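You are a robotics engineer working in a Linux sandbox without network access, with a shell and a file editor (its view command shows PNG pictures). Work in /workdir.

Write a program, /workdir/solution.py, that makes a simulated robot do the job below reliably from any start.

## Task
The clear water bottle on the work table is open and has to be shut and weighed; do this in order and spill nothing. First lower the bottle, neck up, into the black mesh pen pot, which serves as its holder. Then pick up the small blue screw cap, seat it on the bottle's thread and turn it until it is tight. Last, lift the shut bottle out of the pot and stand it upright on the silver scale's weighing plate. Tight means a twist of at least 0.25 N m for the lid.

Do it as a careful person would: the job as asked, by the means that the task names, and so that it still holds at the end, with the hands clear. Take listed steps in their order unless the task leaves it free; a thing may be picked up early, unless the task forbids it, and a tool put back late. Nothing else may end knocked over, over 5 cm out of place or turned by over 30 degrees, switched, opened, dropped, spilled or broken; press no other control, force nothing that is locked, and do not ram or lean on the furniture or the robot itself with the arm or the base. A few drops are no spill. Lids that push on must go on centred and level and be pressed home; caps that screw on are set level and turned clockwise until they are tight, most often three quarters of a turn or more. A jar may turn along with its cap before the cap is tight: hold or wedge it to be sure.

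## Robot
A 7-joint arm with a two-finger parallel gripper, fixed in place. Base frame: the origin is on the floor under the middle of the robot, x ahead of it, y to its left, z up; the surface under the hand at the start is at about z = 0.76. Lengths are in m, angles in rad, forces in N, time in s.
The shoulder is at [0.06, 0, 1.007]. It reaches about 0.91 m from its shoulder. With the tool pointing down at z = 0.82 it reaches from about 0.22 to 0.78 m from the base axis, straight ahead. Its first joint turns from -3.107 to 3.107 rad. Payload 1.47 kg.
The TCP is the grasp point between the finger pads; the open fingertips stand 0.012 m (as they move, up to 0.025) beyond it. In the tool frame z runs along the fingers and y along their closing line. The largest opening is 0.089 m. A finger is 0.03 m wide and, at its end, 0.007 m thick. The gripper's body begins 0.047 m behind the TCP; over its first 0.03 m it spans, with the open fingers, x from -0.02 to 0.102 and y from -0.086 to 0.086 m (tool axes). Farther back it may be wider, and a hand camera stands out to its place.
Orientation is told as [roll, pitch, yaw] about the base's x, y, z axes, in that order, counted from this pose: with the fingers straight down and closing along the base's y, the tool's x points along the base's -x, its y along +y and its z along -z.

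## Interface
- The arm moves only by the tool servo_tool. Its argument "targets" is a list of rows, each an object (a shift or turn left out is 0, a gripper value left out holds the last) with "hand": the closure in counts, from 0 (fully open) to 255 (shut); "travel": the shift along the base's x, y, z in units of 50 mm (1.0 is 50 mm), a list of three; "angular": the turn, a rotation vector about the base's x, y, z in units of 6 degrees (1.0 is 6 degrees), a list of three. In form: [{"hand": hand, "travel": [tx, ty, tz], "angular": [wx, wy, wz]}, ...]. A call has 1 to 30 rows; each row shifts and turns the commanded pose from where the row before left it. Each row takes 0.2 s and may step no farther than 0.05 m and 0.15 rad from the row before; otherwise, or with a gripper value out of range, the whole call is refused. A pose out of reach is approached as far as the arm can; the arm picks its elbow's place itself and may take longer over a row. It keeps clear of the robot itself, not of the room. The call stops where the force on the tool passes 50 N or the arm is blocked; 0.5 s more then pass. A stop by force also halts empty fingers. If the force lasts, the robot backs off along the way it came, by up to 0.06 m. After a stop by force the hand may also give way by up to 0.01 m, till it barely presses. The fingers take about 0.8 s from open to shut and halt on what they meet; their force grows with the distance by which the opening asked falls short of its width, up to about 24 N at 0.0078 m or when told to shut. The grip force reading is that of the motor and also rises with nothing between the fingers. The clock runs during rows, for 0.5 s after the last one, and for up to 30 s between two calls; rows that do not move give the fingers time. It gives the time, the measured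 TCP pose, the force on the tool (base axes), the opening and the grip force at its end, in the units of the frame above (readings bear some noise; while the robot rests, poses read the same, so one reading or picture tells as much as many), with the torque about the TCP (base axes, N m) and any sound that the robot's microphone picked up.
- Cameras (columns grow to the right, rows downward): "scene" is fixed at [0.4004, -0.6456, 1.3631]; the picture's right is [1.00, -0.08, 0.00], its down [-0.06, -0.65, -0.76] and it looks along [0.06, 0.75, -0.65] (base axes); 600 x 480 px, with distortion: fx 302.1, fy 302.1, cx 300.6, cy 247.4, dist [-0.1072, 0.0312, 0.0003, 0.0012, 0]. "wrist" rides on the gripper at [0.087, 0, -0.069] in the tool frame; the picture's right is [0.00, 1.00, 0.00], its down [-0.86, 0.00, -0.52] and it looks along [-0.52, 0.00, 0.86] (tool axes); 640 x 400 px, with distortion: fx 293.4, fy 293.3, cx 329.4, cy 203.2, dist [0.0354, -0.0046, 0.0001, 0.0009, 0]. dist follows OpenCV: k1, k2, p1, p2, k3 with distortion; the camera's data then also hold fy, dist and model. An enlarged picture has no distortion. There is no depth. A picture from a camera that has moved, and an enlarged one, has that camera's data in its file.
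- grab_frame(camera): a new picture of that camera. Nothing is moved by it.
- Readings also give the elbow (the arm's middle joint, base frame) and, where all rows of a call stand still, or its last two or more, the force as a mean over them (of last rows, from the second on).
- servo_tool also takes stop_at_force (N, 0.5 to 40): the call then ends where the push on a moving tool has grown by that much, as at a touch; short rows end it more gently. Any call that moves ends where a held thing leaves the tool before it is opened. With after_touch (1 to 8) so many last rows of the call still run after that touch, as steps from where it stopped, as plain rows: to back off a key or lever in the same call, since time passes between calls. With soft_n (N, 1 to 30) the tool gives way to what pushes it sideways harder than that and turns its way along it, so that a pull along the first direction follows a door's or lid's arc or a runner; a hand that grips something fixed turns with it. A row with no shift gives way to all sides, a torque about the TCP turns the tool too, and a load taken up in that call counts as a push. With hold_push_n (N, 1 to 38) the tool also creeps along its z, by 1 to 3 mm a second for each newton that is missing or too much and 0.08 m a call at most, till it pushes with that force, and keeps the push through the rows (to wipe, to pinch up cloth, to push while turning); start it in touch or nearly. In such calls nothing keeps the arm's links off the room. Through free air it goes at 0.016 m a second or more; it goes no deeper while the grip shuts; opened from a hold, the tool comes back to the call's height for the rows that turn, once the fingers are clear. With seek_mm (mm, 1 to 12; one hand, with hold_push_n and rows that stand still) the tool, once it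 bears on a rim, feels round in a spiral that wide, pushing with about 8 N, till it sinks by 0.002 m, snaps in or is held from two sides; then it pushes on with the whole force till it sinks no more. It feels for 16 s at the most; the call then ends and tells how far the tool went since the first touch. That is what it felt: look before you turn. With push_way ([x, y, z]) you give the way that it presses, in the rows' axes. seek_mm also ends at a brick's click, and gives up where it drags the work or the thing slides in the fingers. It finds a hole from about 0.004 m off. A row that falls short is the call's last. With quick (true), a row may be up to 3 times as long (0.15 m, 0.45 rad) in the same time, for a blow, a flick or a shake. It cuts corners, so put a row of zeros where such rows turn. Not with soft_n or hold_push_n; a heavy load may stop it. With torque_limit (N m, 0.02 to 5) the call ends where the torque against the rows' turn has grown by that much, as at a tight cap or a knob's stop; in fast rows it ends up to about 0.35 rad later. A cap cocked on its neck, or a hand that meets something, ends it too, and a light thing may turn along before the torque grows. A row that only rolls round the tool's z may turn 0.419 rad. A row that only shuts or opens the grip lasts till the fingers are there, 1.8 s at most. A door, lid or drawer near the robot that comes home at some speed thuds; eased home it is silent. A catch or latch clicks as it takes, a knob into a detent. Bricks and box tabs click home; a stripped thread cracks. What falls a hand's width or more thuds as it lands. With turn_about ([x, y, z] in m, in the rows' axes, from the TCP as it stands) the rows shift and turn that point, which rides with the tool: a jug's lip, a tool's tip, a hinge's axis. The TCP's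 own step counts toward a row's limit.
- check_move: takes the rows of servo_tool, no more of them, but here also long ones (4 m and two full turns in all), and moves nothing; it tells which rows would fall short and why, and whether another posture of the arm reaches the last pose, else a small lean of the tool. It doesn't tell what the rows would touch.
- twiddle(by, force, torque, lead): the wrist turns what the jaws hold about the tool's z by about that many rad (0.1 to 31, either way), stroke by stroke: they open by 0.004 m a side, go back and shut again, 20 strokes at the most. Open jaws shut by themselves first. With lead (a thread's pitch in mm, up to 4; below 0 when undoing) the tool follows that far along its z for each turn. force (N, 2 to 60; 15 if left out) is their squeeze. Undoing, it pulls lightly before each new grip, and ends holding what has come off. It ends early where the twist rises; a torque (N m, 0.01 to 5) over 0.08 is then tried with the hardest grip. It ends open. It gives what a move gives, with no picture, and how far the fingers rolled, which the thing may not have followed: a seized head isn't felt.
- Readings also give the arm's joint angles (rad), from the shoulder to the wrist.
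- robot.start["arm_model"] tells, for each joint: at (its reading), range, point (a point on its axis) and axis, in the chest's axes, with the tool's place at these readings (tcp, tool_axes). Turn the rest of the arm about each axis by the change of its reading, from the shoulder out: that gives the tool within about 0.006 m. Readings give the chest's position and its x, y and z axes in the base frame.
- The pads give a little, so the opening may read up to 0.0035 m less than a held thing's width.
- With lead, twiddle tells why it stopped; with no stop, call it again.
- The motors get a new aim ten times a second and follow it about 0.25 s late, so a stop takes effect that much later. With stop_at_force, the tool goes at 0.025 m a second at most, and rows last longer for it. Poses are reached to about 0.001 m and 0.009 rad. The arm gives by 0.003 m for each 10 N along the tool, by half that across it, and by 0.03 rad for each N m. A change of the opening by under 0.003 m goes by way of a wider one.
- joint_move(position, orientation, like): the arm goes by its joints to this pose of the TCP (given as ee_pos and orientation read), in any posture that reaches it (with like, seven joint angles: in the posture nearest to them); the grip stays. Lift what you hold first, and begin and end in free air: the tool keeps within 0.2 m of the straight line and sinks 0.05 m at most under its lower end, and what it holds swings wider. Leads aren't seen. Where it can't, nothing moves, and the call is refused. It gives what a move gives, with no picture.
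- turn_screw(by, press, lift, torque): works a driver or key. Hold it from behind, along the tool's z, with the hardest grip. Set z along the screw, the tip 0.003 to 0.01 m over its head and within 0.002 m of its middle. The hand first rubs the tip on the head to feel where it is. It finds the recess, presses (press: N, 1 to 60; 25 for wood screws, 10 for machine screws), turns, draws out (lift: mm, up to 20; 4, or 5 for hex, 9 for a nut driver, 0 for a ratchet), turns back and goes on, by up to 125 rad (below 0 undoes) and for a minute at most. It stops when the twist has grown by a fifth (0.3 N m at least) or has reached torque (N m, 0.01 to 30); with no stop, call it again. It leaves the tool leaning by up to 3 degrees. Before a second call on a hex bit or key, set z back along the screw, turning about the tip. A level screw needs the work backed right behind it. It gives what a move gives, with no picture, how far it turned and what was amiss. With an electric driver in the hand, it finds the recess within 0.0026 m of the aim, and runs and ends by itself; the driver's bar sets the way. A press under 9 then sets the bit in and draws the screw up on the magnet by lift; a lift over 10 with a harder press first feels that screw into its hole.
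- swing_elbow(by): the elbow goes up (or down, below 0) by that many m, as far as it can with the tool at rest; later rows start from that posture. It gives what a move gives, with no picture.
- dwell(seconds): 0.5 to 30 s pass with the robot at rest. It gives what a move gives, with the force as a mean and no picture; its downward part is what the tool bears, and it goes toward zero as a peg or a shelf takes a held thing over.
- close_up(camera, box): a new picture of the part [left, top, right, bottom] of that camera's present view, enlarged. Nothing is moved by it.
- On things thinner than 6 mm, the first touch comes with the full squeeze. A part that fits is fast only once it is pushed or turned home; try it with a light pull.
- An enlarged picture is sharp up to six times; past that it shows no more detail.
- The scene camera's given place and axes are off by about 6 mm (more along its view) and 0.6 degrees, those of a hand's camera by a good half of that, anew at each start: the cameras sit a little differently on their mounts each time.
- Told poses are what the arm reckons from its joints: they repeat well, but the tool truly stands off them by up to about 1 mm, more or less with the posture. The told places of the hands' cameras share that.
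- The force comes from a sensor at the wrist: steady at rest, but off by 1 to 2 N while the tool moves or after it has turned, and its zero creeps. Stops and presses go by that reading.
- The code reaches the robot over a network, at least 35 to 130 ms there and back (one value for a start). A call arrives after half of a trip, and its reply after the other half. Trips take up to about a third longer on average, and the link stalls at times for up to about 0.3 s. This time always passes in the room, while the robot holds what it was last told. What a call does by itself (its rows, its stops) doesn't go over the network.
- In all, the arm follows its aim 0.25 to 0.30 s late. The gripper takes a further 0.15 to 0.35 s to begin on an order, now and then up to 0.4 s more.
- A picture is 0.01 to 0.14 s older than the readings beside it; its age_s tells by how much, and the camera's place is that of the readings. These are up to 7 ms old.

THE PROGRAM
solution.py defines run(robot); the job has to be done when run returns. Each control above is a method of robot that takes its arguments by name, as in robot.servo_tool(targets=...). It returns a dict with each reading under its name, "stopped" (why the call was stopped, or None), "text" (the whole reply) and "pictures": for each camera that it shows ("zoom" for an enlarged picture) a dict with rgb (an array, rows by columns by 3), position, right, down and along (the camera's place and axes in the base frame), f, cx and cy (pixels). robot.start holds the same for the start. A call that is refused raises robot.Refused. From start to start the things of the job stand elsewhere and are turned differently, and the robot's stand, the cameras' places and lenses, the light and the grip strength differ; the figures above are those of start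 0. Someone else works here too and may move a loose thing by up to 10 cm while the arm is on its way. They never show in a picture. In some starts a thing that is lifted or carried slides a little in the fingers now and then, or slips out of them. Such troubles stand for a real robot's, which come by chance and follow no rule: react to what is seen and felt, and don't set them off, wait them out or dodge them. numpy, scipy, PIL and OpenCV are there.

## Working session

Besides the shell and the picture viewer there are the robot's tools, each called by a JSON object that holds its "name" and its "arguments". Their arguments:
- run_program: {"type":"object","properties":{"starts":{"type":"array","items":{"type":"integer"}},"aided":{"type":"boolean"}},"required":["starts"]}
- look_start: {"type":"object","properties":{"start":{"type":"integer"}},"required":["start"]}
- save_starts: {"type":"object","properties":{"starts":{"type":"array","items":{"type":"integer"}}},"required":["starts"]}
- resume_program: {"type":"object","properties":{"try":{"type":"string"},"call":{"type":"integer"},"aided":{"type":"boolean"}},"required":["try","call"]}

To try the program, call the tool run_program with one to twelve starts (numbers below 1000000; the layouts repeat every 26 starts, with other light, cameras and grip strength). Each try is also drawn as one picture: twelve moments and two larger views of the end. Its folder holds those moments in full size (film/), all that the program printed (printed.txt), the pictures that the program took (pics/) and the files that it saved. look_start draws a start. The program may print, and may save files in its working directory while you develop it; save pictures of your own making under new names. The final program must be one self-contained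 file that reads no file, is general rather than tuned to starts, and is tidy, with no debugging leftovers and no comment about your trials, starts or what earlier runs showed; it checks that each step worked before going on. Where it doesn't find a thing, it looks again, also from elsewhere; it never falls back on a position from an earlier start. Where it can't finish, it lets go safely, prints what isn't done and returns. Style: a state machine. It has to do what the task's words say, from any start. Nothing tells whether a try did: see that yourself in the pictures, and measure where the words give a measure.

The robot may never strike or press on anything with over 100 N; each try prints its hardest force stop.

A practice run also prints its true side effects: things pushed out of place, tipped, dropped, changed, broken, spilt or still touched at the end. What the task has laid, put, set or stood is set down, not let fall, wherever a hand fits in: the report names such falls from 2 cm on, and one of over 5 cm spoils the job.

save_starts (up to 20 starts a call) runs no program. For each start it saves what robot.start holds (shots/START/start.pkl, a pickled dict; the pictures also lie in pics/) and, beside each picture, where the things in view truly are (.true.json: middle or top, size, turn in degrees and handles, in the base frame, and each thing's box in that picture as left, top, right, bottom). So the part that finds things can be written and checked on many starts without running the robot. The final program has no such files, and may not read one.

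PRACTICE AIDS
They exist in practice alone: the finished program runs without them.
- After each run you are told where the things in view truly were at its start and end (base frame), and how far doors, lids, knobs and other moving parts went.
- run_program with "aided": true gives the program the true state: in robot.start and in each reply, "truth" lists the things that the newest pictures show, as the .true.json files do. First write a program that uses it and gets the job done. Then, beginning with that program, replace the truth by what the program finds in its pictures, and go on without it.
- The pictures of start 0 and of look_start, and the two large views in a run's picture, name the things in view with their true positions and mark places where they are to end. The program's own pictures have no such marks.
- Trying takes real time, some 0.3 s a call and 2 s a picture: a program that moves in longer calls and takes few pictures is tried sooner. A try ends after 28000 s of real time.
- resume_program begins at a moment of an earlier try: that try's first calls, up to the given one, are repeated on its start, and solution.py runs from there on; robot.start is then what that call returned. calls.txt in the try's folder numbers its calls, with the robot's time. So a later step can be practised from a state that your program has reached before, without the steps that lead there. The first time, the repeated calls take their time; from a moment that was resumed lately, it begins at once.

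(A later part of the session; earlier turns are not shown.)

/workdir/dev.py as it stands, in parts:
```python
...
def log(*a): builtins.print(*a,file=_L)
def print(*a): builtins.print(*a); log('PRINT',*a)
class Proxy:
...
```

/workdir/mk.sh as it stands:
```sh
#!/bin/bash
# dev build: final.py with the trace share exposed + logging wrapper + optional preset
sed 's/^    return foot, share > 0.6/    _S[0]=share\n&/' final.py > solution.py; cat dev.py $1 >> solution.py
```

{"name": "run_program", "arguments": {"starts": [1012,1013,1014,1015,1016,1017,1018,1019,1020,1021,1022,1023]}}

```text
start 1012: the program ran to its end; ended at 225 s after 168 calls; force stops 0; side effects: none; picture: runs/043_start1012/film.png
truly, at the start (base frame, m): water bottle middle [-0.006, 0.55, 0.866], turned 2.0 degrees; pen pot middle [0.192, 0.595, 0.809], turned -11.0 degrees; kitchen scale pan top [0.38, 0.412, 0.778], turned 0.0 degrees; kraft box lid lip middle [-0.18, 0.641, 0.824], turned to 79.0 degrees (shut 90.0, open 0.0); kraft box lid middle [-0.18, 0.703, 0.843], turned to 90.6 degrees (shut 90.0, open 0.0); kraft box front wall middle [-0.18, 0.647, 0.801], turned to 90.5 degrees (shut 90.0, open 0.0); kraft box right lid flap middle [-0.088, 0.703, 0.827], turned to 77.0 degrees (shut 90.0, open 0.0); kraft box right side wall middle [-0.094, 0.704, 0.801], turned to 90.0 degrees (shut 90.0, open 0.0)
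truly, at the end (base frame, m): water bottle middle [0.379, 0.415, 0.884], turned -67.0 degrees; pen pot middle [0.191, 0.596, 0.809], turned -14.0 degrees; lid middle [0.379, 0.415, 0.988], turned 113.0 degrees; kitchen scale middle [0.38, 0.394, 0.769], turned 0.0 degrees; kitchen scale tare button middle [0.435, 0.308, 0.779], slid to -0.0 (shut 0.0, open 0.002)
truly, parts that move: kraft box lid lip turns from 90 (shut) to 0 (open) degrees: 79 at the start, 79 to 79 on the way, 79 at the end; kraft box lid turns from 90 (shut) to 0 (open) degrees: 90.6 at the start, 90.6 to 90.6 on the way, 90.6 at the end; kraft box front wall turns from 90 (shut) to 0 (open) degrees: 90.5 at the start, 90.5 to 90.5 on the way, 90.5 at the end; kraft box right lid flap turns from 90 (shut) to 0 (open) degrees: 77 at the start, 77 to 77 on the way, 77 at the end; kraft box right side wall turns from 90 (shut) to 0 (open) degrees: 90 at the start, 90 to 90 on the way, 90 at the end; kraft box right lip tab turns from 90 (shut) to 0 (open) degrees: 90 at the start, 90 to 90 on the way, 90 at the end; kraft box left lid flap turns from 90 (shut) to 0 (open) degrees: 77 at the start, 77 to 77 on the way, 77 at the end; kraft box left lip tab turns from 90 (shut) to 0 (open) degrees: 90 at the start, 90 to 90 on the way, 90 at the end
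tighten: stopped in row 2: the held thing left the tool; the commanded pose is now the measured one
tighten: stopped in row 26: the held thing left the tool; the commanded pose is now the measured one
Done: the bottle is shut tight and stands on the scale.

start 1013: the program ran to its end; ended at 192 s after 140 calls; force stops 0; side effects: none; picture: runs/043_start1013/film.png
truly, at the start (base frame, m): water bottle middle [0.083, 0.649, 0.866], turned -24.0 degrees; pen pot middle [0.266, 0.663, 0.809], turned -175.0 degrees; kitchen scale pan top [0.451, 0.518, 0.778], turned 0.0 degrees
truly, at the end (base frame, m): water bottle middle [0.451, 0.518, 0.884], turned -123.0 degrees; pen pot middle [0.266, 0.664, 0.809], turned -178.0 degrees; lid middle [0.451, 0.518, 0.988], turned 58.0 degrees; kitchen scale middle [0.451, 0.5, 0.769], turned 0.0 degrees; kitchen scale tare button middle [0.506, 0.414, 0.779], slid to -0.0 (shut 0.0, open 0.002); top blank left front flap middle [0.638, 0.556, 0.783], turned to -0.0 degrees (shut 90.0, open 0.0); third blank left front flap middle [0.637, 0.557, 0.781], turned to -0.0 degrees (shut 90.0, open 0.0); eleventh blank left front flap middle [0.63, 0.557, 0.775], turned to -0.0 degrees (shut 90.0, open 0.0); seventh blank left front flap middle [0.635, 0.558, 0.778], turned to -0.0 degrees (shut 90.0, open 0.0); nineteenth blank left front flap middle [0.623, 0.557, 0.769], turned to -0.0 degrees (shut 90.0, open 0.0); fifteenth blank left front flap middle [0.628, 0.558, 0.772], turned to -0.0 degrees (shut 90.0, open 0.0); twenty-second blank left front flap middle [0.62, 0.558, 0.767], turned to -0.0 degrees (shut 90.0, open 0.0); twenty-sixth blank left front flap middle [0.616, 0.556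, 0.763], turned to 0.0 degrees (shut 90.0, open 0.0); twenty-ninth blank left front flap middle [0.617, 0.548, 0.761], turned to 0.0 degrees (shut 90.0, open 0.0); bottom blank left front flap middle [0.616, 0.547, 0.76], turned to 0.0 degrees (shut 90.0, open 0.0); top blank left side wall middle [0.645, 0.654, 0.783], turned to -0.0 degrees (shut 90.0, open 0.0)
truly, parts that move: kraft box right lip tab turns from 90 (shut) to 0 (open) degrees: 90 at the start, 90 to 90 on the way, 90 at the end; kraft box right lid flap turns from 90 (shut) to 0 (open) degrees: 77 at the start, 77 to 77 on the way, 77 at the end; kraft box lid lip turns from 90 (shut) to 0 (open) degrees: 79 at the start, 79 to 79 on the way, 79 at the end; kraft box right side wall turns from 90 (shut) to 0 (open) degrees: 90 at the start, 90 to 90 on the way, 90 at the end; kraft box lid turns from 90 (shut) to 0 (open) degrees: 90.6 at the start, 90.6 to 90.6 on the way, 90.6 at the end; kraft box front wall turns from 90 (shut) to 0 (open) degrees: 90.5 at the start, 90.5 to 90.5 on the way, 90.5 at the end; kraft box left lip tab turns from 90 (shut) to 0 (open) degrees: 90 at the start, 90 to 90 on the way, 90 at the end; kraft box left lid flap turns from 90 (shut) to 0 (open) degrees: 77 at the start, 77 to 77 on the way, 77 at the end
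Done: the bottle is shut tight and stands on the scale.

start 1014: the program ran to its end; ended at 213 s after 163 calls; force stops 0; side effects: none; picture: runs/043_start1014/film.png
truly, at the start (base frame, m): water bottle middle [0.528, 0.033, 0.866], turned -120.0 degrees; pen pot middle [0.628, -0.111, 0.809], turned -57.0 degrees; kitchen scale pan top [0.343, -0.38, 0.778], turned -90.0 degrees; kitchen scale middle [0.325, -0.38, 0.769], turned -90.0 degrees; kitchen scale tare button middle [0.239, -0.435, 0.779], slid to -0.0 (shut 0.0, open 0.002); lid middle [0.255, -0.1, 0.766], turned -90.0 degrees
truly, at the end (base frame, m): water bottle middle [0.343, -0.381, 0.884], turned 167.0 degrees; pen pot middle [0.629, -0.111, 0.809], turned -59.0 degrees; kitchen scale pan top [0.343, -0.38, 0.778], turned -90.0 degrees; lid middle [0.343, -0.381, 0.988], turned 80.0 degrees; kitchen scale middle [0.325, -0.38, 0.769], turned -90.0 degrees; kitchen scale tare button middle [0.239, -0.435, 0.779], slid to -0.0 (shut 0.0, open 0.002)
truly, parts that move: kitchen scale tare button slides from 0 (shut) to 2 (open) mm: -0 at the start, -0 to -0 on the way, -0 at the end; kraft box right lip tab turns from 90 (shut) to 0 (open) degrees: 90 at the start, 90 to 90 on the way, 90 at the end; kraft box right lid flap turns from 90 (shut) to 0 (open) degrees: 77 at the start, 77 to 77 on the way, 77 at the end; kraft box lid lip turns from 90 (shut) to 0 (open) degrees: 79 at the start, 79 to 79 on the way, 79 at the end; kraft box lid turns from 90 (shut) to 0 (open) degrees: 90.6 at the start, 90.6 to 90.6 on the way, 90.6 at the end; kraft box right side wall turns from 90 (shut) to 0 (open) degrees: 90 at the start, 90 to 90 on the way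, 90 at the end; kraft box front wall turns from 90 (shut) to 0 (open) degrees: 90.5 at the start, 90.5 to 90.5 on the way, 90.5 at the end; kraft box left lid flap turns from 90 (shut) to 0 (open) degrees: 77 at the start, 77 to 77 on the way, 77 at the end
seat_cap: stopped in row 15: the held thing left the tool; the commanded pose is now the measured one
Done: the bottle is shut tight and stands on the scale.

start 1015: the program ran to its end; ended at 190 s after 135 calls; force stops 0; side effects: none; picture: runs/043_start1015/film.png
truly, at the start (base frame, m): water bottle middle [0.355, 0.449, 0.866], turned 13.0 degrees; pen pot middle [0.61, 0.304, 0.809], turned -59.0 degrees; kitchen scale pan top [0.583, 0.046, 0.778], turned -45.0 degrees; kitchen scale middle [0.571, 0.033, 0.769], turned -45.0 degrees; kitchen scale tare button middle [0.549, -0.066, 0.779], slid to -0.0 (shut 0.0, open 0.002); lid middle [0.323, 0.182, 0.766], turned -45.0 degrees
truly, at the end (base frame, m): water bottle middle [0.584, 0.045, 0.884], turned -69.0 degrees; pen pot middle [0.611, 0.304, 0.809], turned -61.0 degrees; kitchen scale pan top [0.583, 0.046, 0.778], turned -45.0 degrees; lid middle [0.584, 0.045, 0.988], turned 65.0 degrees; kitchen scale middle [0.571, 0.033, 0.769], turned -45.0 degrees; kitchen scale tare button middle [0.549, -0.066, 0.779], slid to -0.0 (shut 0.0, open 0.002); top blank left front flap middle [0.879, -0.023, 0.783], turned to -0.0 degrees (shut 90.0, open 0.0); eleventh blank left front flap middle [0.875, -0.016, 0.775], turned to -0.0 degrees (shut 90.0, open 0.0); twenty-ninth blank left front flap middle [0.859, -0.013, 0.761], turned to 0.0 degrees (shut 90.0, open 0.0); nineteenth blank left front flap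 middle [0.869, -0.011, 0.769], turned to -0.0 degrees (shut 90.0, open 0.0); twenty-sixth blank left front flap middle [0.864, -0.007, 0.763], turned to 0.0 degrees (shut 90.0, open 0.0); fifteenth blank left front flap middle [0.874, -0.014, 0.772], turned to -0.0 degrees (shut 90.0, open 0.0); twenty-second blank left front flap middle [0.869, -0.008, 0.767], turned to -0.0 degrees (shut 90.0, open 0.0)
truly, parts that move: kitchen scale tare button slides from 0 (shut) to 2 (open) mm: -0 at the start, -0 to -0 on the way, -0 at the end; kraft box right lip tab turns from 90 (shut) to 0 (open) degrees: 90 at the start, 90 to 90 on the way, 90 at the end; kraft box lid lip turns from 90 (shut) to 0 (open) degrees: 79 at the start, 79 to 79 on the way, 79 at the end; kraft box right lid flap turns from 90 (shut) to 0 (open) degrees: 77 at the start, 77 to 77 on the way, 77 at the end; kraft box lid turns from 90 (shut) to 0 (open) degrees: 90.6 at the start, 90.6 to 90.6 on the way, 90.6 at the end; kraft box front wall turns from 90 (shut) to 0 (open) degrees: 90.5 at the start, 90.5 to 90.5 on the way, 90.5 at the end; kraft box right side wall turns from 90 (shut) to 0 (open) degrees: 90 at the start, 90 to 90 on the way, 90 at the end; kraft box left lid flap turns from 90 (shut) to 0 (open) degrees: 77 at the start, 77 to 77 on the way, 77 at the end
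Done: the bottle is shut tight and stands on the scale.

start 1016: the program ran to its end; ended at 182 s after 135 calls; force stops 0; side effects: none; picture: runs/043_start1016/film.png
truly, at the start (base frame, m): water bottle middle [0.06, 0.589, 0.866], turned -143.0 degrees; pen pot middle [0.283, 0.556, 0.809], turned -124.0 degrees; kitchen scale pan top [0.38, 0.378, 0.778], turned 0.0 degrees; kitchen scale tare button middle [0.435, 0.274, 0.779], slid to -0.0 (shut 0.0, open 0.002); kitchen scale middle [0.38, 0.36, 0.769], turned 0.0 degrees
truly, at the end (base frame, m): water bottle middle [0.38, 0.379, 0.884], turned 166.0 degrees; pen pot middle [0.284, 0.562, 0.809], turned -132.0 degrees; kitchen scale pan top [0.38, 0.378, 0.778], turned 0.0 degrees; lid middle [0.38, 0.379, 0.988], turned 121.0 degrees; kitchen scale middle [0.38, 0.36, 0.769], turned 0.0 degrees; kitchen scale tare button middle [0.435, 0.274, 0.779], slid to -0.0 (shut 0.0, open 0.002); top blank left front flap middle [0.638, 0.556, 0.783], turned to -0.0 degrees (shut 90.0, open 0.0)
truly, parts that move: kitchen scale tare button slides from 0 (shut) to 2 (open) mm: -0 at the start, -0 to -0 on the way, -0 at the end; kraft box right lip tab turns from 90 (shut) to 0 (open) degrees: 90 at the start, 90 to 90 on the way, 90 at the end; kraft box right lid flap turns from 90 (shut) to 0 (open) degrees: 77 at the start, 77 to 77 on the way, 77 at the end; kraft box right side wall turns from 90 (shut) to 0 (open) degrees: 90 at the start, 90 to 90 on the way, 90 at the end; kraft box lid turns from 90 (shut) to 0 (open) degrees: 90.6 at the start, 90.6 to 90.6 on the way, 90.6 at the end; kraft box lid lip turns from 90 (shut) to 0 (open) degrees: 79 at the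 start, 79 to 79 on the way, 79 at the end; kraft box front wall turns from 90 (shut) to 0 (open) degrees: 90.5 at the start, 90.5 to 90.5 on the way, 90.5 at the end; kraft box left lid flap turns from 90 (shut) to 0 (open) degrees: 77 at the start, 77 to 77 on the way, 77 at the end
Done: the bottle is shut tight and stands on the scale.

start 1017: the program ran to its end; ended at 221 s after 163 calls; force stops 0; side effects: none; picture: runs/043_start1017/film.png
truly, at the start (base frame, m): water bottle middle [0.584, 0.061, 0.866], turned -135.0 degrees; pen pot middle [0.607, -0.176, 0.809], turned -100.0 degrees; kitchen scale pan top [0.468, -0.38, 0.778], turned -90.0 degrees
truly, at the end (base frame, m): water bottle middle [0.47, -0.377, 0.884], turned 163.0 degrees; pen pot middle [0.608, -0.175, 0.809], turned -102.0 degrees; kitchen scale pan top [0.468, -0.38, 0.778], turned -90.0 degrees; lid middle [0.47, -0.377, 0.988], turned 11.0 degrees; kitchen scale middle [0.45, -0.38, 0.769], turned -90.0 degrees; kitchen scale tare button middle [0.364, -0.435, 0.779], slid to -0.0 (shut 0.0, open 0.002); top blank left front flap middle [0.556, -0.638, 0.783], turned to -0.0 degrees (shut 90.0, open 0.0); second blank left front flap middle [0.556, -0.638, 0.782], turned to -0.0 degrees (shut 90.0, open 0.0); eleventh blank left front flap middle [0.557, -0.63, 0.775], turned to -0.0 degrees (shut 90.0, open 0.0); nineteenth blank left front flap middle [0.557, -0.623, 0.769], turned to -0.0 degrees (shut 90.0, open 0.0); seventh blank left front flap middle [0.558, -0.635, 0.778], turned to -0.0 degrees (shut 90.0, open 0.0); thirteenth blank left front flap middle [0.557, -0.63, 0.774], turned to -0.0 degrees (shut 90.0, open 0.0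); twenty-sixth blank left front flap middle [0.556, -0.616, 0.763], turned to 0.0 degrees (shut 90.0, open 0.0); fifteenth blank left front flap middle [0.558, -0.628, 0.772], turned to -0.0 degrees (shut 90.0, open 0.0); twenty-seventh blank left front flap middle [0.556, -0.616, 0.763], turned to 0.0 degrees (shut 90.0, open 0.0); twenty-third blank left front flap middle [0.557, -0.62, 0.766], turned to -0.0 degrees (shut 90.0, open 0.0)
truly, parts that move: kraft box lid lip turns from 90 (shut) to 0 (open) degrees: 79 at the start, 79 to 79 on the way, 79 at the end; kraft box right lid flap turns from 90 (shut) to 0 (open) degrees: 77 at the start, 77 to 77 on the way, 77 at the end; kraft box lid turns from 90 (shut) to 0 (open) degrees: 90.6 at the start, 90.6 to 90.6 on the way, 90.6 at the end; kraft box front wall turns from 90 (shut) to 0 (open) degrees: 90.5 at the start, 90.5 to 90.5 on the way, 90.5 at the end; kraft box right side wall turns from 90 (shut) to 0 (open) degrees: 90 at the start, 90 to 90 on the way, 90 at the end; kraft box left lip tab turns from 90 (shut) to 0 (open) degrees: 90 at the start, 90 to 90 on the way, 90 at the end; kraft box left lid flap turns from 90 (shut) to 0 (open) degrees: 77 at the start, 77 to 77 on the way, 77 at the end; kraft box left side wall turns from 90 (shut) to 0 (open) degrees: 90 at the start, 90 to 90 on the way, 90 at the end
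seat_cap: stopped in row 13: the held thing left the tool; the commanded pose is now the measured one
Done: the bottle is shut tight and stands on the scale.

start 1018: the program ran to its end; ended at 199 s after 141 calls; force stops 0; side effects: none; picture: runs/043_start1018/film.png
truly, at the start (base frame, m): water bottle middle [0.6, -0.003, 0.866], turned 159.0 degrees; pen pot middle [0.732, -0.139, 0.809], turned 145.0 degrees; kitchen scale pan top [0.468, -0.49, 0.778], turned -90.0 degrees; kitchen scale tare button middle [0.364, -0.545, 0.779], slid to -0.0 (shut 0.0, open 0.002)
truly, at the end (base frame, m): water bottle middle [0.468, -0.492, 0.884], turned 103.0 degrees; pen pot middle [0.733, -0.139, 0.809], turned 143.0 degrees; lid middle [0.468, -0.492, 0.988], turned 34.0 degrees; kitchen scale middle [0.45, -0.49, 0.769], turned -90.0 degrees; kitchen scale tare button middle [0.364, -0.545, 0.779], slid to -0.0 (shut 0.0, open 0.002); top blank left front flap middle [0.505, -0.638, 0.783], turned to -0.0 degrees (shut 90.0, open 0.0); second blank left front flap middle [0.506, -0.638, 0.782], turned to -0.0 degrees (shut 90.0, open 0.0); third blank left front flap middle [0.507, -0.637, 0.781], turned to -0.0 degrees (shut 90.0, open 0.0); seventh blank left front flap middle [0.507, -0.635, 0.778], turned to -0.0 degrees (shut 90.0, open 0.0); eleventh blank left front flap middle [0.507, -0.63, 0.775], turned to -0.0 degrees (shut 90.0, open 0.0); fifteenth blank left front flap middle [0.508, -0.628, 0.772], turned to -0.0 degrees (shut 90.0, open 0.0); nineteenth blank left front flap middle [0.507, -0.623, 0.769], turned to -0.0 degrees (shut 90.0, open 0.0); twentieth blank left front flap middle [0.507, -0.623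, 0.768], turned to -0.0 degrees (shut 90.0, open 0.0); twenty-second blank left front flap middle [0.508, -0.62, 0.767], turned to -0.0 degrees (shut 90.0, open 0.0); twenty-sixth blank left front flap middle [0.506, -0.616, 0.763], turned to 0.0 degrees (shut 90.0, open 0.0); twenty-ninth blank left front flap middle [0.497, -0.617, 0.761], turned to 0.0 degrees (shut 90.0, open 0.0)
truly, parts that move: kitchen scale tare button slides from 0 (shut) to 2 (open) mm: -0 at the start, -0 to -0 on the way, -0 at the end; kraft box lid lip turns from 90 (shut) to 0 (open) degrees: 79 at the start, 79 to 79 on the way, 79 at the end; kraft box lid turns from 90 (shut) to 0 (open) degrees: 90.6 at the start, 90.6 to 90.6 on the way, 90.6 at the end; kraft box right lid flap turns from 90 (shut) to 0 (open) degrees: 77 at the start, 77 to 77 on the way, 77 at the end; kraft box front wall turns from 90 (shut) to 0 (open) degrees: 90.5 at the start, 90.5 to 90.5 on the way, 90.5 at the end; kraft box right side wall turns from 90 (shut) to 0 (open) degrees: 90 at the start, 90 to 90 on the way, 90 at the end; kraft box left lid flap turns from 90 (shut) to 0 (open) degrees: 77 at the start, 77 to 77 on the way, 77 at the end; kraft box back wall turns from 90 (shut) to 0 (open) degrees: 90.1 at the start, 90.1 to 90.1 on the way, 90.1 at the end
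Done: the bottle is shut tight and stands on the scale.

start 1019: the program ran to its end; ended at 212 s after 148 calls; force stops 0; side effects: none; picture: runs/043_start1019/film.png
truly, at the start (base frame, m): water bottle middle [0.025, 0.626, 0.866], turned 108.0 degrees; pen pot middle [0.094, 0.74, 0.809], turned 76.0 degrees; kitchen scale pan top [0.454, 0.518, 0.778], turned 0.0 degrees
truly, at the end (base frame, m): water bottle middle [0.451, 0.519, 0.884], turned 51.0 degrees; pen pot middle [0.094, 0.741, 0.809], turned 74.0 degrees; lid middle [0.451, 0.519, 0.988], turned 95.0 degrees; kitchen scale middle [0.454, 0.5, 0.769], turned 0.0 degrees; kitchen scale tare button middle [0.509, 0.414, 0.779], slid to -0.0 (shut 0.0, open 0.002); top blank left front flap middle [0.638, 0.556, 0.783], turned to -0.0 degrees (shut 90.0, open 0.0); third blank left front flap middle [0.637, 0.557, 0.781], turned to -0.0 degrees (shut 90.0, open 0.0); eleventh blank left front flap middle [0.63, 0.557, 0.775], turned to -0.0 degrees (shut 90.0, open 0.0); seventh blank left front flap middle [0.635, 0.558, 0.778], turned to -0.0 degrees (shut 90.0, open 0.0); nineteenth blank left front flap middle [0.623, 0.557, 0.769], turned to -0.0 degrees (shut 90.0, open 0.0); fifteenth blank left front flap middle [0.628, 0.558, 0.772], turned to -0.0 degrees (shut 90.0, open 0.0); twentieth blank left front flap middle [0.622, 0.557, 0.768], turned to -0.0 degrees (shut 90.0, open 0.0); twenty-second blank left front flap middle [0.62, 0.558, 0.767], turned to -0.0 degrees (shut 90.0, open 0.0); twenty-sixth blank left front flap middle [0.616, 0.556, 0.763], turned to 0.0 degrees (shut 90.0, open 0.0); twenty-seventh blank left front flap middle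 [0.616, 0.556, 0.763], turned to 0.0 degrees (shut 90.0, open 0.0); twenty-ninth blank left front flap middle [0.617, 0.548, 0.761], turned to 0.0 degrees (shut 90.0, open 0.0)
truly, parts that move: kraft box lid lip turns from 90 (shut) to 0 (open) degrees: 79 at the start, 79 to 79 on the way, 79 at the end; kraft box right lid flap turns from 90 (shut) to 0 (open) degrees: 77 at the start, 77 to 77 on the way, 77 at the end; kraft box lid turns from 90 (shut) to 0 (open) degrees: 90.6 at the start, 90.6 to 90.6 on the way, 90.6 at the end; kraft box front wall turns from 90 (shut) to 0 (open) degrees: 90.5 at the start, 90.5 to 90.5 on the way, 90.5 at the end; kraft box right side wall turns from 90 (shut) to 0 (open) degrees: 90 at the start, 90 to 90 on the way, 90 at the end; kraft box left lid flap turns from 90 (shut) to 0 (open) degrees: 77 at the start, 77 to 77 on the way, 77 at the end; kraft box right lip tab turns from 90 (shut) to 0 (open) degrees: 90 at the start, 90 to 90 on the way, 90 at the end; kitchen scale tare button slides from 0 (shut) to 2 (open) mm: -0 at the start, -0 to -0 on the way, -0 at the end
Done: the bottle is shut tight and stands on the scale.

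start 1020: the program ran to its end; ended at 176 s after 134 calls; force stops 0; side effects: none; picture: runs/043_start1020/film.png
truly, at the start (base frame, m): water bottle middle [0.171, 0.519, 0.866], turned -112.0 degrees; pen pot middle [-0.001, 0.528, 0.809], turned -147.0 degrees; kitchen scale pan top [0.38, 0.413, 0.778], turned 0.0 degrees; lid middle [0.1, 0.325, 0.766], turned 0.0 degrees
truly, at the end (base frame, m): water bottle middle [0.38, 0.415, 0.884], turned -163.0 degrees; pen pot middle [-0.001, 0.529, 0.809], turned -149.0 degrees; lid middle [0.38, 0.415, 0.988], turned 118.0 degrees; kitchen scale middle [0.38, 0.395, 0.769], turned 0.0 degrees; kitchen scale tare button middle [0.435, 0.309, 0.779], slid to -0.0 (shut 0.0, open 0.002); top blank left front flap middle [0.638, 0.556, 0.783], turned to -0.0 degrees (shut 90.0, open 0.0); eleventh blank left front flap middle [0.63, 0.557, 0.775], turned to -0.0 degrees (shut 90.0, open 0.0); twenty-ninth blank left front flap middle [0.617, 0.548, 0.761], turned to 0.0 degrees (shut 90.0, open 0.0); nineteenth blank left front flap middle [0.623, 0.557, 0.769], turned to -0.0 degrees (shut 90.0, open 0.0); twenty-sixth blank left front flap middle [0.616, 0.556, 0.763], turned to 0.0 degrees (shut 90.0, open 0.0)
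truly, parts that move: kraft box right lip tab turns from 90 (shut) to 0 (open) degrees: 90 at the start, 90 to 90 on the way, 90 at the end; kraft box right lid flap turns from 90 (shut) to 0 (open) degrees: 77 at the start, 77 to 77 on the way, 77 at the end; kraft box right side wall turns from 90 (shut) to 0 (open) degrees: 90 at the start, 90 to 90 on the way, 90 at the end; kraft box right front flap turns from 90 (shut) to 0 (open) degrees: 90 at the start, 90 to 90 on the way, 90 at the end; kitchen scale tare button slides from 0 (shut) to 2 (open) mm: -0 at the start, -0 to -0 on the way, -0 at the end; kraft box lid lip turns from 90 (shut) to 0 (open) degrees: 79 at the start, 79 to 79 on the way, 79 at the end; kraft box lid turns from 90 (shut) to 0 (open) degrees: 90.6 at the start, 90.6 to 90.6 on the way, 90.6 at the end; kraft box front wall turns from 90 (shut) to 0 (open) degrees: 90.5 at the start, 90.5 to 90.5 on the way, 90.5 at the end
Done: the bottle is shut tight and stands on the scale.

start 1021: the program ran to its end; ended at 196 s after 140 calls; force stops 0; side effects: none; picture: runs/043_start1021/film.png
truly, at the start (base frame, m): water bottle middle [0.078, 0.548, 0.866], turned 118.0 degrees; pen pot middle [0.084, 0.667, 0.809], turned 69.0 degrees; kitchen scale pan top [0.43, 0.44, 0.778], turned 0.0 degrees; lid middle [0.15, 0.352, 0.766], turned 0.0 degrees; kitchen scale middle [0.43, 0.422, 0.769], turned 0.0 degrees; kitchen scale tare button middle [0.485, 0.336, 0.779], slid to -0.0 (shut 0.0, open 0.002)
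truly, at the end (base frame, m): water bottle middle [0.429, 0.44, 0.884], turned 57.0 degrees; pen pot middle [0.084, 0.668, 0.809], turned 67.0 degrees; kitchen scale pan top [0.43, 0.44, 0.778], turned 0.0 degrees; lid middle [0.429, 0.44, 0.988], turned 104.0 degrees; kitchen scale middle [0.43, 0.422, 0.769], turned 0.0 degrees; kitchen scale tare button middle [0.485, 0.336, 0.779], slid to -0.0 (shut 0.0, open 0.002); top blank left front flap middle [0.688, 0.606, 0.783], turned to -0.0 degrees (shut 90.0, open 0.0); twenty-ninth blank left front flap middle [0.667, 0.598, 0.761], turned to 0.0 degrees (shut 90.0, open 0.0); eleventh blank left front flap middle [0.68, 0.607, 0.775], turned to -0.0 degrees (shut 90.0, open 0.0); nineteenth blank left front flap middle [0.673, 0.607, 0.769], turned to -0.0 degrees (shut 90.0, open 0.0); twenty-sixth blank left front flap middle [0.666, 0.606, 0.763], turned to 0.0 degrees (shut 90.0, open 0.0)
truly, parts that move: kitchen scale tare button slides from 0 (shut) to 2 (open) mm: -0 at the start, -0 to -0 on the way, -0 at the end; kraft box right lip tab turns from 90 (shut) to 0 (open) degrees: 90 at the start, 90 to 90 on the way, 90 at the end; kraft box right lid flap turns from 90 (shut) to 0 (open) degrees: 77 at the start, 77 to 77 on the way, 77 at the end; kraft box lid lip turns from 90 (shut) to 0 (open) degrees: 79 at the start, 79 to 79 on the way, 79 at the end; kraft box right side wall turns from 90 (shut) to 0 (open) degrees: 90 at the start, 90 to 90 on the way, 90 at the end; kraft box lid turns from 90 (shut) to 0 (open) degrees: 90.6 at the start, 90.6 to 90.6 on the way, 90.6 at the end; kraft box front wall turns from 90 (shut) to 0 (open) degrees: 90.5 at the start, 90.5 to 90.5 on the way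, 90.5 at the end; kraft box left lid flap turns from 90 (shut) to 0 (open) degrees: 77 at the start, 77 to 77 on the way, 77 at the end
Done: the bottle is shut tight and stands on the scale.

start 1022: the program ran to its end; ended at 186 s after 134 calls; force stops 0; side effects: none; picture: runs/043_start1022/film.png
truly, at the start (base frame, m): water bottle middle [0.564, 0.067, 0.866], turned 104.0 degrees; pen pot middle [0.552, -0.117, 0.809], turned -69.0 degrees; kitchen scale pan top [0.389, -0.38, 0.778], turned -90.0 degrees; kraft box lid lip middle [0.618, 0.18, 0.824], turned to 79.0 degrees (shut 90.0, open 0.0); kraft box right lip tab middle [0.634, 0.092, 0.821], turned to 90.0 degrees (shut 90.0, open 0.0); lid middle [0.301, -0.1, 0.766], turned -90.0 degrees; kraft box front wall middle [0.624, 0.18, 0.801], turned to 90.5 degrees (shut 90.0, open 0.0); kraft box lid middle [0.68, 0.18, 0.843], turned to 90.6 degrees (shut 90.0, open 0.0); kraft box right lid flap middle [0.68, 0.087, 0.827], turned to 77.0 degrees (shut 90.0, open 0.0)
truly, at the end (base frame, m): water bottle middle [0.386, -0.382, 0.884], turned 30.0 degrees; pen pot middle [0.553, -0.118, 0.809], turned -71.0 degrees; lid middle [0.386, -0.382, 0.988], turned 34.0 degrees; kitchen scale middle [0.371, -0.38, 0.769], turned -90.0 degrees; kitchen scale tare button middle [0.285, -0.435, 0.779], slid to -0.0 (shut 0.0, open 0.002); top blank left front flap middle [0.505, -0.638, 0.783], turned to -0.0 degrees (shut 90.0, open 0.0); third blank left front flap middle [0.507, -0.637, 0.781], turned to -0.0 degrees (shut 90.0, open 0.0); eleventh blank left front flap middle [0.507, -0.63, 0.775], turned to -0.0 degrees (shut 90.0, open 0.0); nineteenth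 blank left front flap middle [0.507, -0.623, 0.769], turned to -0.0 degrees (shut 90.0, open 0.0); seventh blank left front flap middle [0.507, -0.635, 0.778], turned to -0.0 degrees (shut 90.0, open 0.0); twenty-sixth blank left front flap middle [0.506, -0.616, 0.763], turned to 0.0 degrees (shut 90.0, open 0.0); twenty-ninth blank left front flap middle [0.497, -0.617, 0.761], turned to 0.0 degrees (shut 90.0, open 0.0); fifteenth blank left front flap middle [0.508, -0.628, 0.772], turned to -0.0 degrees (shut 90.0, open 0.0); twenty-second blank left front flap middle [0.508, -0.62, 0.767], turned to -0.0 degrees (shut 90.0, open 0.0)
truly, parts that move: kraft box lid lip turns from 90 (shut) to 0 (open) degrees: 79 at the start, 79 to 79 on the way, 79 at the end; kraft box right lip tab turns from 90 (shut) to 0 (open) degrees: 90 at the start, 90 to 90 on the way, 90 at the end; kraft box front wall turns from 90 (shut) to 0 (open) degrees: 90.5 at the start, 90.5 to 90.5 on the way, 90.5 at the end; kraft box lid turns from 90 (shut) to 0 (open) degrees: 90.6 at the start, 90.6 to 90.6 on the way, 90.6 at the end; kraft box right lid flap turns from 90 (shut) to 0 (open) degrees: 77 at the start, 77 to 77 on the way, 77 at the end; kraft box right side wall turns from 90 (shut) to 0 (open) degrees: 90 at the start, 90 to 90 on the way, 90 at the end; kraft box left lid flap turns from 90 (shut) to 0 (open) degrees: 77 at the start, 77 to 77 on the way, 77 at the end; kraft box left lip tab turns from 90 (shut) to 0 (open) degrees: 90 at the start, 90 to 90 on the way, 90 at the end
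Done: the bottle is shut tight and stands on the scale.

start 1023: the program ran to its end; ended at 220 s after 163 calls; force stops 0; side effects: none; picture: runs/043_start1023/film.png
truly, at the start (base frame, m): water bottle middle [0.035, 0.609, 0.866], turned 89.0 degrees; pen pot middle [0.132, 0.582, 0.809], turned 88.0 degrees; kitchen scale pan top [0.38, 0.384, 0.778], turned 0.0 degrees; kraft box lid lip middle [-0.18, 0.613, 0.824], turned to 79.0 degrees (shut 90.0, open 0.0); kraft box right lip tab middle [-0.093, 0.629, 0.821], turned to 90.0 degrees (shut 90.0, open 0.0); kraft box lid middle [-0.18, 0.675, 0.843], turned to 90.6 degrees (shut 90.0, open 0.0); kraft box front wall middle [-0.18, 0.619, 0.801], turned to 90.5 degrees (shut 90.0, open 0.0); kraft box right lid flap middle [-0.088, 0.675, 0.827], turned to 77.0 degrees (shut 90.0, open 0.0); kraft box right side wall middle [-0.094, 0.676, 0.801], turned to 90.0 degrees (shut 90.0, open 0.0); lid middle [0.1, 0.296, 0.766], turned 0.0 degrees
truly, at the end (base frame, m): water bottle middle [0.38, 0.383, 0.884], turned 35.0 degrees; pen pot middle [0.132, 0.584, 0.809], turned 86.0 degrees; lid middle [0.38, 0.383, 0.988], turned 161.0 degrees; kitchen scale middle [0.38, 0.366, 0.769], turned 0.0 degrees; kitchen scale tare button middle [0.435, 0.28, 0.779], slid to -0.0 (shut 0.0, open 0.002); top blank left front flap middle [0.638, 0.556, 0.783], turned to -0.0 degrees (shut 90.0, open 0.0); third blank left front flap middle [0.637, 0.557, 0.781], turned to -0.0 degrees (shut 90.0, open 0.0); twenty-ninth blank left front flap middle [0.617, 0.548, 0.761], turned to 0.0 degrees (shut 90.0, open 0.0); eleventh blank left front flap middle [0.63, 0.557, 0.775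], turned to -0.0 degrees (shut 90.0, open 0.0)
truly, parts that move: kraft box lid lip turns from 90 (shut) to 0 (open) degrees: 79 at the start, 79 to 79 on the way, 79 at the end; kraft box right lip tab turns from 90 (shut) to 0 (open) degrees: 90 at the start, 90 to 90 on the way, 90 at the end; kraft box lid turns from 90 (shut) to 0 (open) degrees: 90.6 at the start, 90.6 to 90.6 on the way, 90.6 at the end; kraft box front wall turns from 90 (shut) to 0 (open) degrees: 90.5 at the start, 90.5 to 90.5 on the way, 90.5 at the end; kraft box right lid flap turns from 90 (shut) to 0 (open) degrees: 77 at the start, 77 to 77 on the way, 77 at the end; kraft box right side wall turns from 90 (shut) to 0 (open) degrees: 90 at the start, 90 to 90 on the way, 90 at the end; kraft box left lid flap turns from 90 (shut) to 0 (open) degrees: 77 at the start, 77 to 77 on the way, 77 at the end; kraft box right front flap turns from 90 (shut) to 0 (open) degrees: 90 at the start, 90 to 90 on the way, 90 at the end
seat_cap: stopped in row 12: the held thing left the tool; the commanded pose is now the measured one
Done: the bottle is shut tight and stands on the scale.
```

```bash
cd /workdir && sed -n 98,168p runs/043_start1012/calls.txt | tr '\n' ';'; ls runs/043_start1012/pics | grep -v json | tail -22 | tr '\n' ' '; echo; grep -l "tighten: stopped" runs/*/printed.txt; grep -h "left the tool" runs/0[2-4]*/log.txt | grep "w=0.02[2-4]" | cut -c1-220 | head -20
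```

```text
98 138.1 s servo_tool;99 139.7 s servo_tool;100 140.8 s servo_tool;101 142.0 s servo_tool;102 143.4 s servo_tool;103 145.0 s servo_tool;104 146.0 s servo_tool;105 147.2 s servo_tool;106 147.3 s grab_frame;107 147.4 s close_up;108 149.2 s servo_tool;109 149.9 s servo_tool;110 150.9 s servo_tool;111 152.0 s dwell;112 153.3 s servo_tool;113 154.5 s servo_tool;114 155.7 s servo_tool;115 156.7 s servo_tool;116 157.7 s servo_tool;117 158.7 s servo_tool;118 159.8 s dwell;119 166.0 s servo_tool;120 167.4 s servo_tool;121 168.8 s servo_tool;122 170.4 s servo_tool;123 171.4 s servo_tool;124 172.6 s servo_tool;125 172.7 s grab_frame;126 172.8 s close_up;127 174.0 s servo_tool;128 174.8 s servo_tool;129 175.8 s servo_tool;130 176.9 s dwell;131 178.2 s servo_tool;132 179.4 s servo_tool;133 180.6 s servo_tool;134 181.6 s servo_tool;135 182.6 s servo_tool;136 183.6 s servo_tool;137 184.6 s dwell;138 190.4 s servo_tool;139 191.5 s dwell;140 193.9 s servo_tool;141 195.4 s servo_tool;142 196.9 s servo_tool;143 198.1 s servo_tool;144 198.2 s grab_frame;145 198.3 s close_up;146 199.5 s servo_tool;147 199.5 s grab_frame;148 199.7 s close_up;149 201.2 s servo_tool;150 203.2 s servo_tool;151 204.3 s dwell;152 205.7 s servo_tool;153 206.8 s servo_tool;154 207.9 s dwell;155 210.3 s servo_tool;156 211.9 s servo_tool;157 212.0 s grab_frame;158 214.1 s servo_tool;159 215.7 s servo_tool;160 218.2 s servo_tool;161 219.4 s servo_tool;162 220.8 s servo_tool;163 222.4 s servo_tool;164 223.7 s servo_tool;165 223.8 s grab_frame;166 223.9 s close_up;167 224.9 s servo_tool;168 225.0 s grab_frame;059_wrist.png 060_zoom.png 066_wrist.png 067_zoom.png 072_wrist.png 073_zoom.png 074_wrist.png 075_zoom.png 109_wrist.png 110_zoom.png 126_wrist.png 127_zoom.png 147_wrist.png 148_zoom.png 169_wrist.png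 170_zoom.png 172_wrist.png 173_zoom.png 183_wrist.png 192_wrist.png 193_zoom.png 195_wrist.png 
runs/023_start78/printed.txt
runs/043_start1012/printed.txt
  103 servo n28 {'torque_limit': 0.32} t=171 p=[ 0.6346 -0.108   1.0058] o=[-0.002 -0.007  2.709] F=[-0.4 -0.3  0.3] T=[ 0.05 -0.05  0.  ] w=0.0228 g=0.2 stopped in row 28: the held thing left the tool; the commanded pos
  120 servo n28 {'torque_limit': 0.32} t=196 p=[ 0.6322 -0.1071  1.0059] o=[ 0.    -0.003  2.705] F=[0.4 0.7 0.2] T=[-0.01  0.02  0.  ] w=0.0228 g=0.2 stopped in row 28: the held thing left the tool; the commanded pose i
  155 servo n3  t=245 p=[ 0.6321 -0.1032  1.0055] o=[0.004 0.    2.712] F=[ 0.  -0.1  0. ] T=[ 0.02  0.   -0.01] w=0.0228 g=0.0 stopped in row 1: the held thing left the tool; the commanded pose is now the measured one
  171 servo n28 {'torque_limit': 0.32} t=268 p=[ 0.6315 -0.104   1.0057] o=[-0.002 -0.005  2.711] F=[ 0.3 -0.1  0.8] T=[-0.02  0.03  0.  ] w=0.0228 g=0.0 stopped in row 28: the held thing left the tool; the commanded pos
  189 servo n3  t=294 p=[ 0.6305 -0.1033  1.0057] o=[ 0.002 -0.002  2.714] F=[-0.1  0.3  0.1] T=[-0.04 -0.02 -0.01] w=0.0231 g=0.1 stopped in row 2: the held thing left the tool; the commanded pose is now the measured on
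  109 servo n5  t=165 p=[ 0.6358 -0.1063  1.0123] o=[-0.004 -0.004  2.709] F=[-0.3  0.1  0.1] T=[ 0.   -0.05  0.  ] w=0.0228 g=0.1 stopped in row 5: the held thing left the tool; the commanded pose is now the measured on
  125 servo n5  t=188 p=[ 0.6347 -0.1077  1.0114] o=[0.009 0.    2.704] F=[ 0.3 -0.1  0. ] T=[0.02 0.05 0.01] w=0.0228 g=0.1 stopped in row 5: the held thing left the tool; the commanded pose is now the measured one
  141 servo n5  t=211 p=[ 0.6359 -0.1082  1.0107] o=[ 0.002 -0.012  2.711] F=[-0.2 -0.3  0.3] T=[ 0.05 -0.03 -0.01] w=0.0231 g=0.0 stopped in row 5: the held thing left the tool; the commanded pose is now the measured on
  157 servo n5  t=233 p=[ 0.6355 -0.1057  1.0109] o=[-0.004 -0.005  2.705] F=[-0.6 -0.1  0.1] T=[ 0.04 -0.07  0.  ] w=0.0228 g=0.1 stopped in row 5: the held thing left the tool; the commanded pose is now the measured on
  172 servo n5  t=255 p=[ 0.6367 -0.1046  1.0107] o=[ 0.    -0.007  2.711] F=[-0.4  0.4  0.3] T=[-0.06 -0.05  0.  ] w=0.0228 g=0.1 stopped in row 5: the held thing left the tool; the commanded pose is now the measured on
  189 servo n5  t=280 p=[ 0.6364 -0.1037  1.0114] o=[ 0.002 -0.007  2.715] F=[-0.3 -0.1  0.3] T=[ 0.01 -0.04  0.  ] w=0.0228 g=0.1 stopped in row 5: the held thing left the tool; the commanded pose is now the measured on
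  103 servo n5  t=153 p=[ 0.7474 -0.1412  1.0107] o=[-0.002  0.135  2.697] F=[-0.1  0.5 -0.3] T=[-0.07 -0.04 -0.01] w=0.0227 g=0.0 stopped in row 5: the held thing left the tool; the commanded pose is now the measured on
  120 servo n5  t=177 p=[ 0.7482 -0.1435  1.0162] o=[-0.009  0.138  2.689] F=[0.1 0.5 0. ] T=[-0.07  0.01  0.  ] w=0.0227 g=0.0 stopped in row 5: the held thing left the tool; the commanded pose is now the measured one
  110 servo n5  t=161 p=[0.0864 0.6834 1.013 ] o=[-0.004  0.103 -1.849] F=[0.2 0.2 0.3] T=[-0.02  0.05 -0.02] w=0.023 g=0.0 stopped in row 5: the held thing left the tool; the commanded pose is now the measured one
  125 servo n5  t=184 p=[0.0891 0.683  1.0102] o=[-0.005  0.096 -1.858] F=[-0.2  0.2  0.3] T=[-0.01 -0.04 -0.03] w=0.023 g=0.0 stopped in row 5: the held thing left the tool; the commanded pose is now the measured one
  141 servo n5  t=207 p=[0.0883 0.6827 1.0156] o=[ 0.002  0.105 -1.855] F=[ 0.5 -0.1  0.2] T=[0.03 0.06 0.  ] w=0.023 g=0.1 stopped in row 5: the held thing left the tool; the commanded pose is now the measured one
  157 servo n5  t=230 p=[0.0902 0.6841 1.0114] o=[-0.009  0.094 -1.86 ] F=[ 0.1  0.4 -0.4] T=[-0.07  0.02  0.  ] w=0.023 g=0.0 stopped in row 5: the held thing left the tool; the commanded pose is now the measured one
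  173 servo n5  t=254 p=[0.0896 0.6841 1.0134] o=[ 0.005  0.105 -1.861] F=[0.1 0.6 0.3] T=[-0.1   0.03 -0.01] w=0.023 g=0.0 stopped in row 5: the held thing left the tool; the commanded pose is now the measured one
  99 servo n5  t=143 p=[ 0.5787 -0.117   1.015 ] o=[ 0.    -0.007  2.608] F=[-0.4 -0.2 -0.1] T=[ 0.03 -0.07  0.01] w=0.0245 g=0.0 stopped in row 5: the held thing left the tool; the commanded pose is now the measured one
```

View /workdir/runs/043_start1012/film.png

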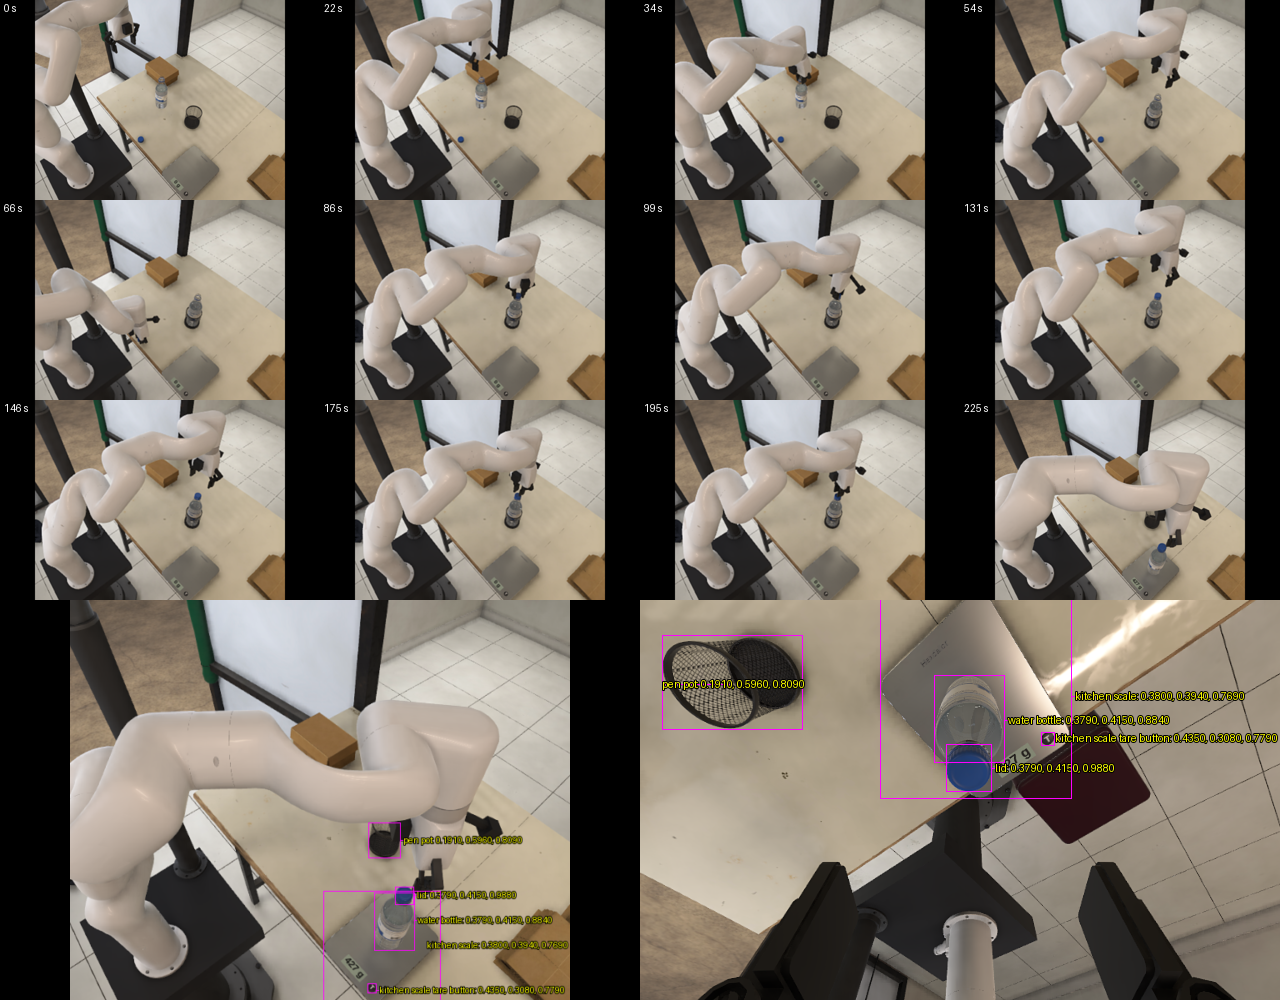

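```bash
cd /workdir && grep -n "grab_frame" runs/043_start1012/calls.txt | tail -10 | tr '\n' ';'; sed -n 84,104p runs/043_start1012/calls.txt | tr '\n' ';'; cat > preset_probe.py <<'E'

def run(robot):
    p=Proxy(robot); log({k:v for k,v in robot.start.items() if k in ('ee_pos','orientation','contact_force','torque','opening','gripper_force','stopped')})
    p.grab_frame(camera='wrist'); p.grab_frame(camera='scene')
    print(open('log.txt').read())
E
./mk.sh preset_probe.py
```

```text
61:61 74.5 s grab_frame;63:63 74.7 s grab_frame;91:91 130.9 s grab_frame;106:106 147.3 s grab_frame;125:125 172.7 s grab_frame;144:144 198.2 s grab_frame;147:147 199.5 s grab_frame;157:157 212.0 s grab_frame;165:165 223.8 s grab_frame;168:168 225.0 s grab_frame;84 122.4 s servo_tool;85 123.4 s servo_tool;86 124.6 s servo_tool;87 125.8 s servo_tool;88 127.2 s servo_tool;89 128.8 s servo_tool;90 130.8 s servo_tool;91 130.9 s grab_frame;92 131.0 s close_up;93 132.7 s servo_tool;94 133.5 s servo_tool;95 134.5 s servo_tool;96 135.6 s dwell;97 136.9 s servo_tool;98 138.1 s servo_tool;99 139.7 s servo_tool;100 140.8 s servo_tool;101 142.0 s servo_tool;102 143.4 s servo_tool;103 145.0 s servo_tool;104 146.0 s servo_tool;
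```

{"name": "resume_program", "arguments": {"try": "043_start1012", "call": 98, "aided": true}}

```text
start 1012: the program ran to its end; ended at 138 s after 2 calls; force stops 0; side effects: water/cap is still touched; picture: runs/044_start1012/film.png
truly, at the start (base frame, m): water bottle middle [-0.006, 0.55, 0.866], turned 2.0 degrees; pen pot middle [0.192, 0.595, 0.809], turned -11.0 degrees; kitchen scale pan top [0.38, 0.412, 0.778], turned 0.0 degrees; kraft box lid lip middle [-0.18, 0.641, 0.824], turned to 79.0 degrees (shut 90.0, open 0.0); kraft box lid middle [-0.18, 0.703, 0.843], turned to 90.6 degrees (shut 90.0, open 0.0); kraft box front wall middle [-0.18, 0.647, 0.801], turned to 90.5 degrees (shut 90.0, open 0.0); kraft box right lid flap middle [-0.088, 0.703, 0.827], turned to 77.0 degrees (shut 90.0, open 0.0); kraft box right side wall middle [-0.094, 0.704, 0.801], turned to 90.0 degrees (shut 90.0, open 0.0)
truly, at the end (base frame, m): water bottle middle [0.19, 0.6, 0.87], turned -17.0 degrees; pen pot middle [0.191, 0.597, 0.809], turned -12.0 degrees; kitchen scale pan top [0.38, 0.412, 0.778], turned 0.0 degrees; lid middle [0.19, 0.6, 0.974], turned 179.0 degrees; kraft box right lip tab middle [-0.093, 0.657, 0.821], turned to 90.0 degrees (shut 90.0, open 0.0); kraft box right lid flap middle [-0.088, 0.703, 0.827], turned to 77.0 degrees (shut 90.0, open 0.0); kraft box right front flap middle [-0.095, 0.689, 0.801], turned to 90.0 degrees (shut 90.0, open 0.0); kraft box right side wall middle [-0.094, 0.704, 0.801], turned to 90.0 degrees (shut 90.0, open 0.0); kitchen scale middle [0.38, 0.394, 0.769], turned 0.0 degrees; kraft box lid lip middle [-0.18, 0.641, 0.824], turned to 79.0 degrees (shut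 90.0, open 0.0); kraft box lid middle [-0.18, 0.703, 0.843], turned to 90.6 degrees (shut 90.0, open 0.0); kraft box front wall middle [-0.18, 0.647, 0.801], turned to 90.5 degrees (shut 90.0, open 0.0); kitchen scale tare button middle [0.435, 0.308, 0.779], slid to -0.0 (shut 0.0, open 0.002)
truly, parts that move: kraft box lid lip turns from 90 (shut) to 0 (open) degrees: 79 at the start, 79 to 79 on the way, 79 at the end; kraft box lid turns from 90 (shut) to 0 (open) degrees: 90.6 at the start, 90.6 to 90.6 on the way, 90.6 at the end; kraft box front wall turns from 90 (shut) to 0 (open) degrees: 90.5 at the start, 90.5 to 90.5 on the way, 90.5 at the end; kraft box right lid flap turns from 90 (shut) to 0 (open) degrees: 77 at the start, 77 to 77 on the way, 77 at the end; kraft box right side wall turns from 90 (shut) to 0 (open) degrees: 90 at the start, 90 to 90 on the way, 90 at the end; kitchen scale tare button slides from 0 (shut) to 2 (open) mm: -0 at the start, -0 to -0 on the way, -0 at the end; kraft box right front flap turns from 90 (shut) to 0 (open) degrees: 90 at the start, 90 to 90 on the way, 90 at the end; kraft box right lip tab turns from 90 (shut) to 0 (open) degrees: 90 at the start, 90 to 90 on the way, 90 at the end
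      TRUE bottle [0.19, 0.6, 0.87] y-17.0 t0 ; en pot [0.191, 0.597, 0.809] y-12.0 t0 ; le pan [0.38, 0.412, 0.778] y0.0 tNone ; lid [0.19, 0.599, 0.974] y179.0 t0
{'stopped': None, 'ee_pos': [0.1892, 0.6, 1.0048], 'orientation': [0.005, 0.014, -1.534], 'contact_force': [-0.3, 0.4, 10.4], 'torque': [-0.05, -0.01, 0.01], 'opening': 0.0236, 'gripper_force': 0.4}
      TRUE lid [0.19, 0.6, 0.974] y179.0 t0
      TRUE lid [0.19, 0.599, 0.974] y179.0 t0
```

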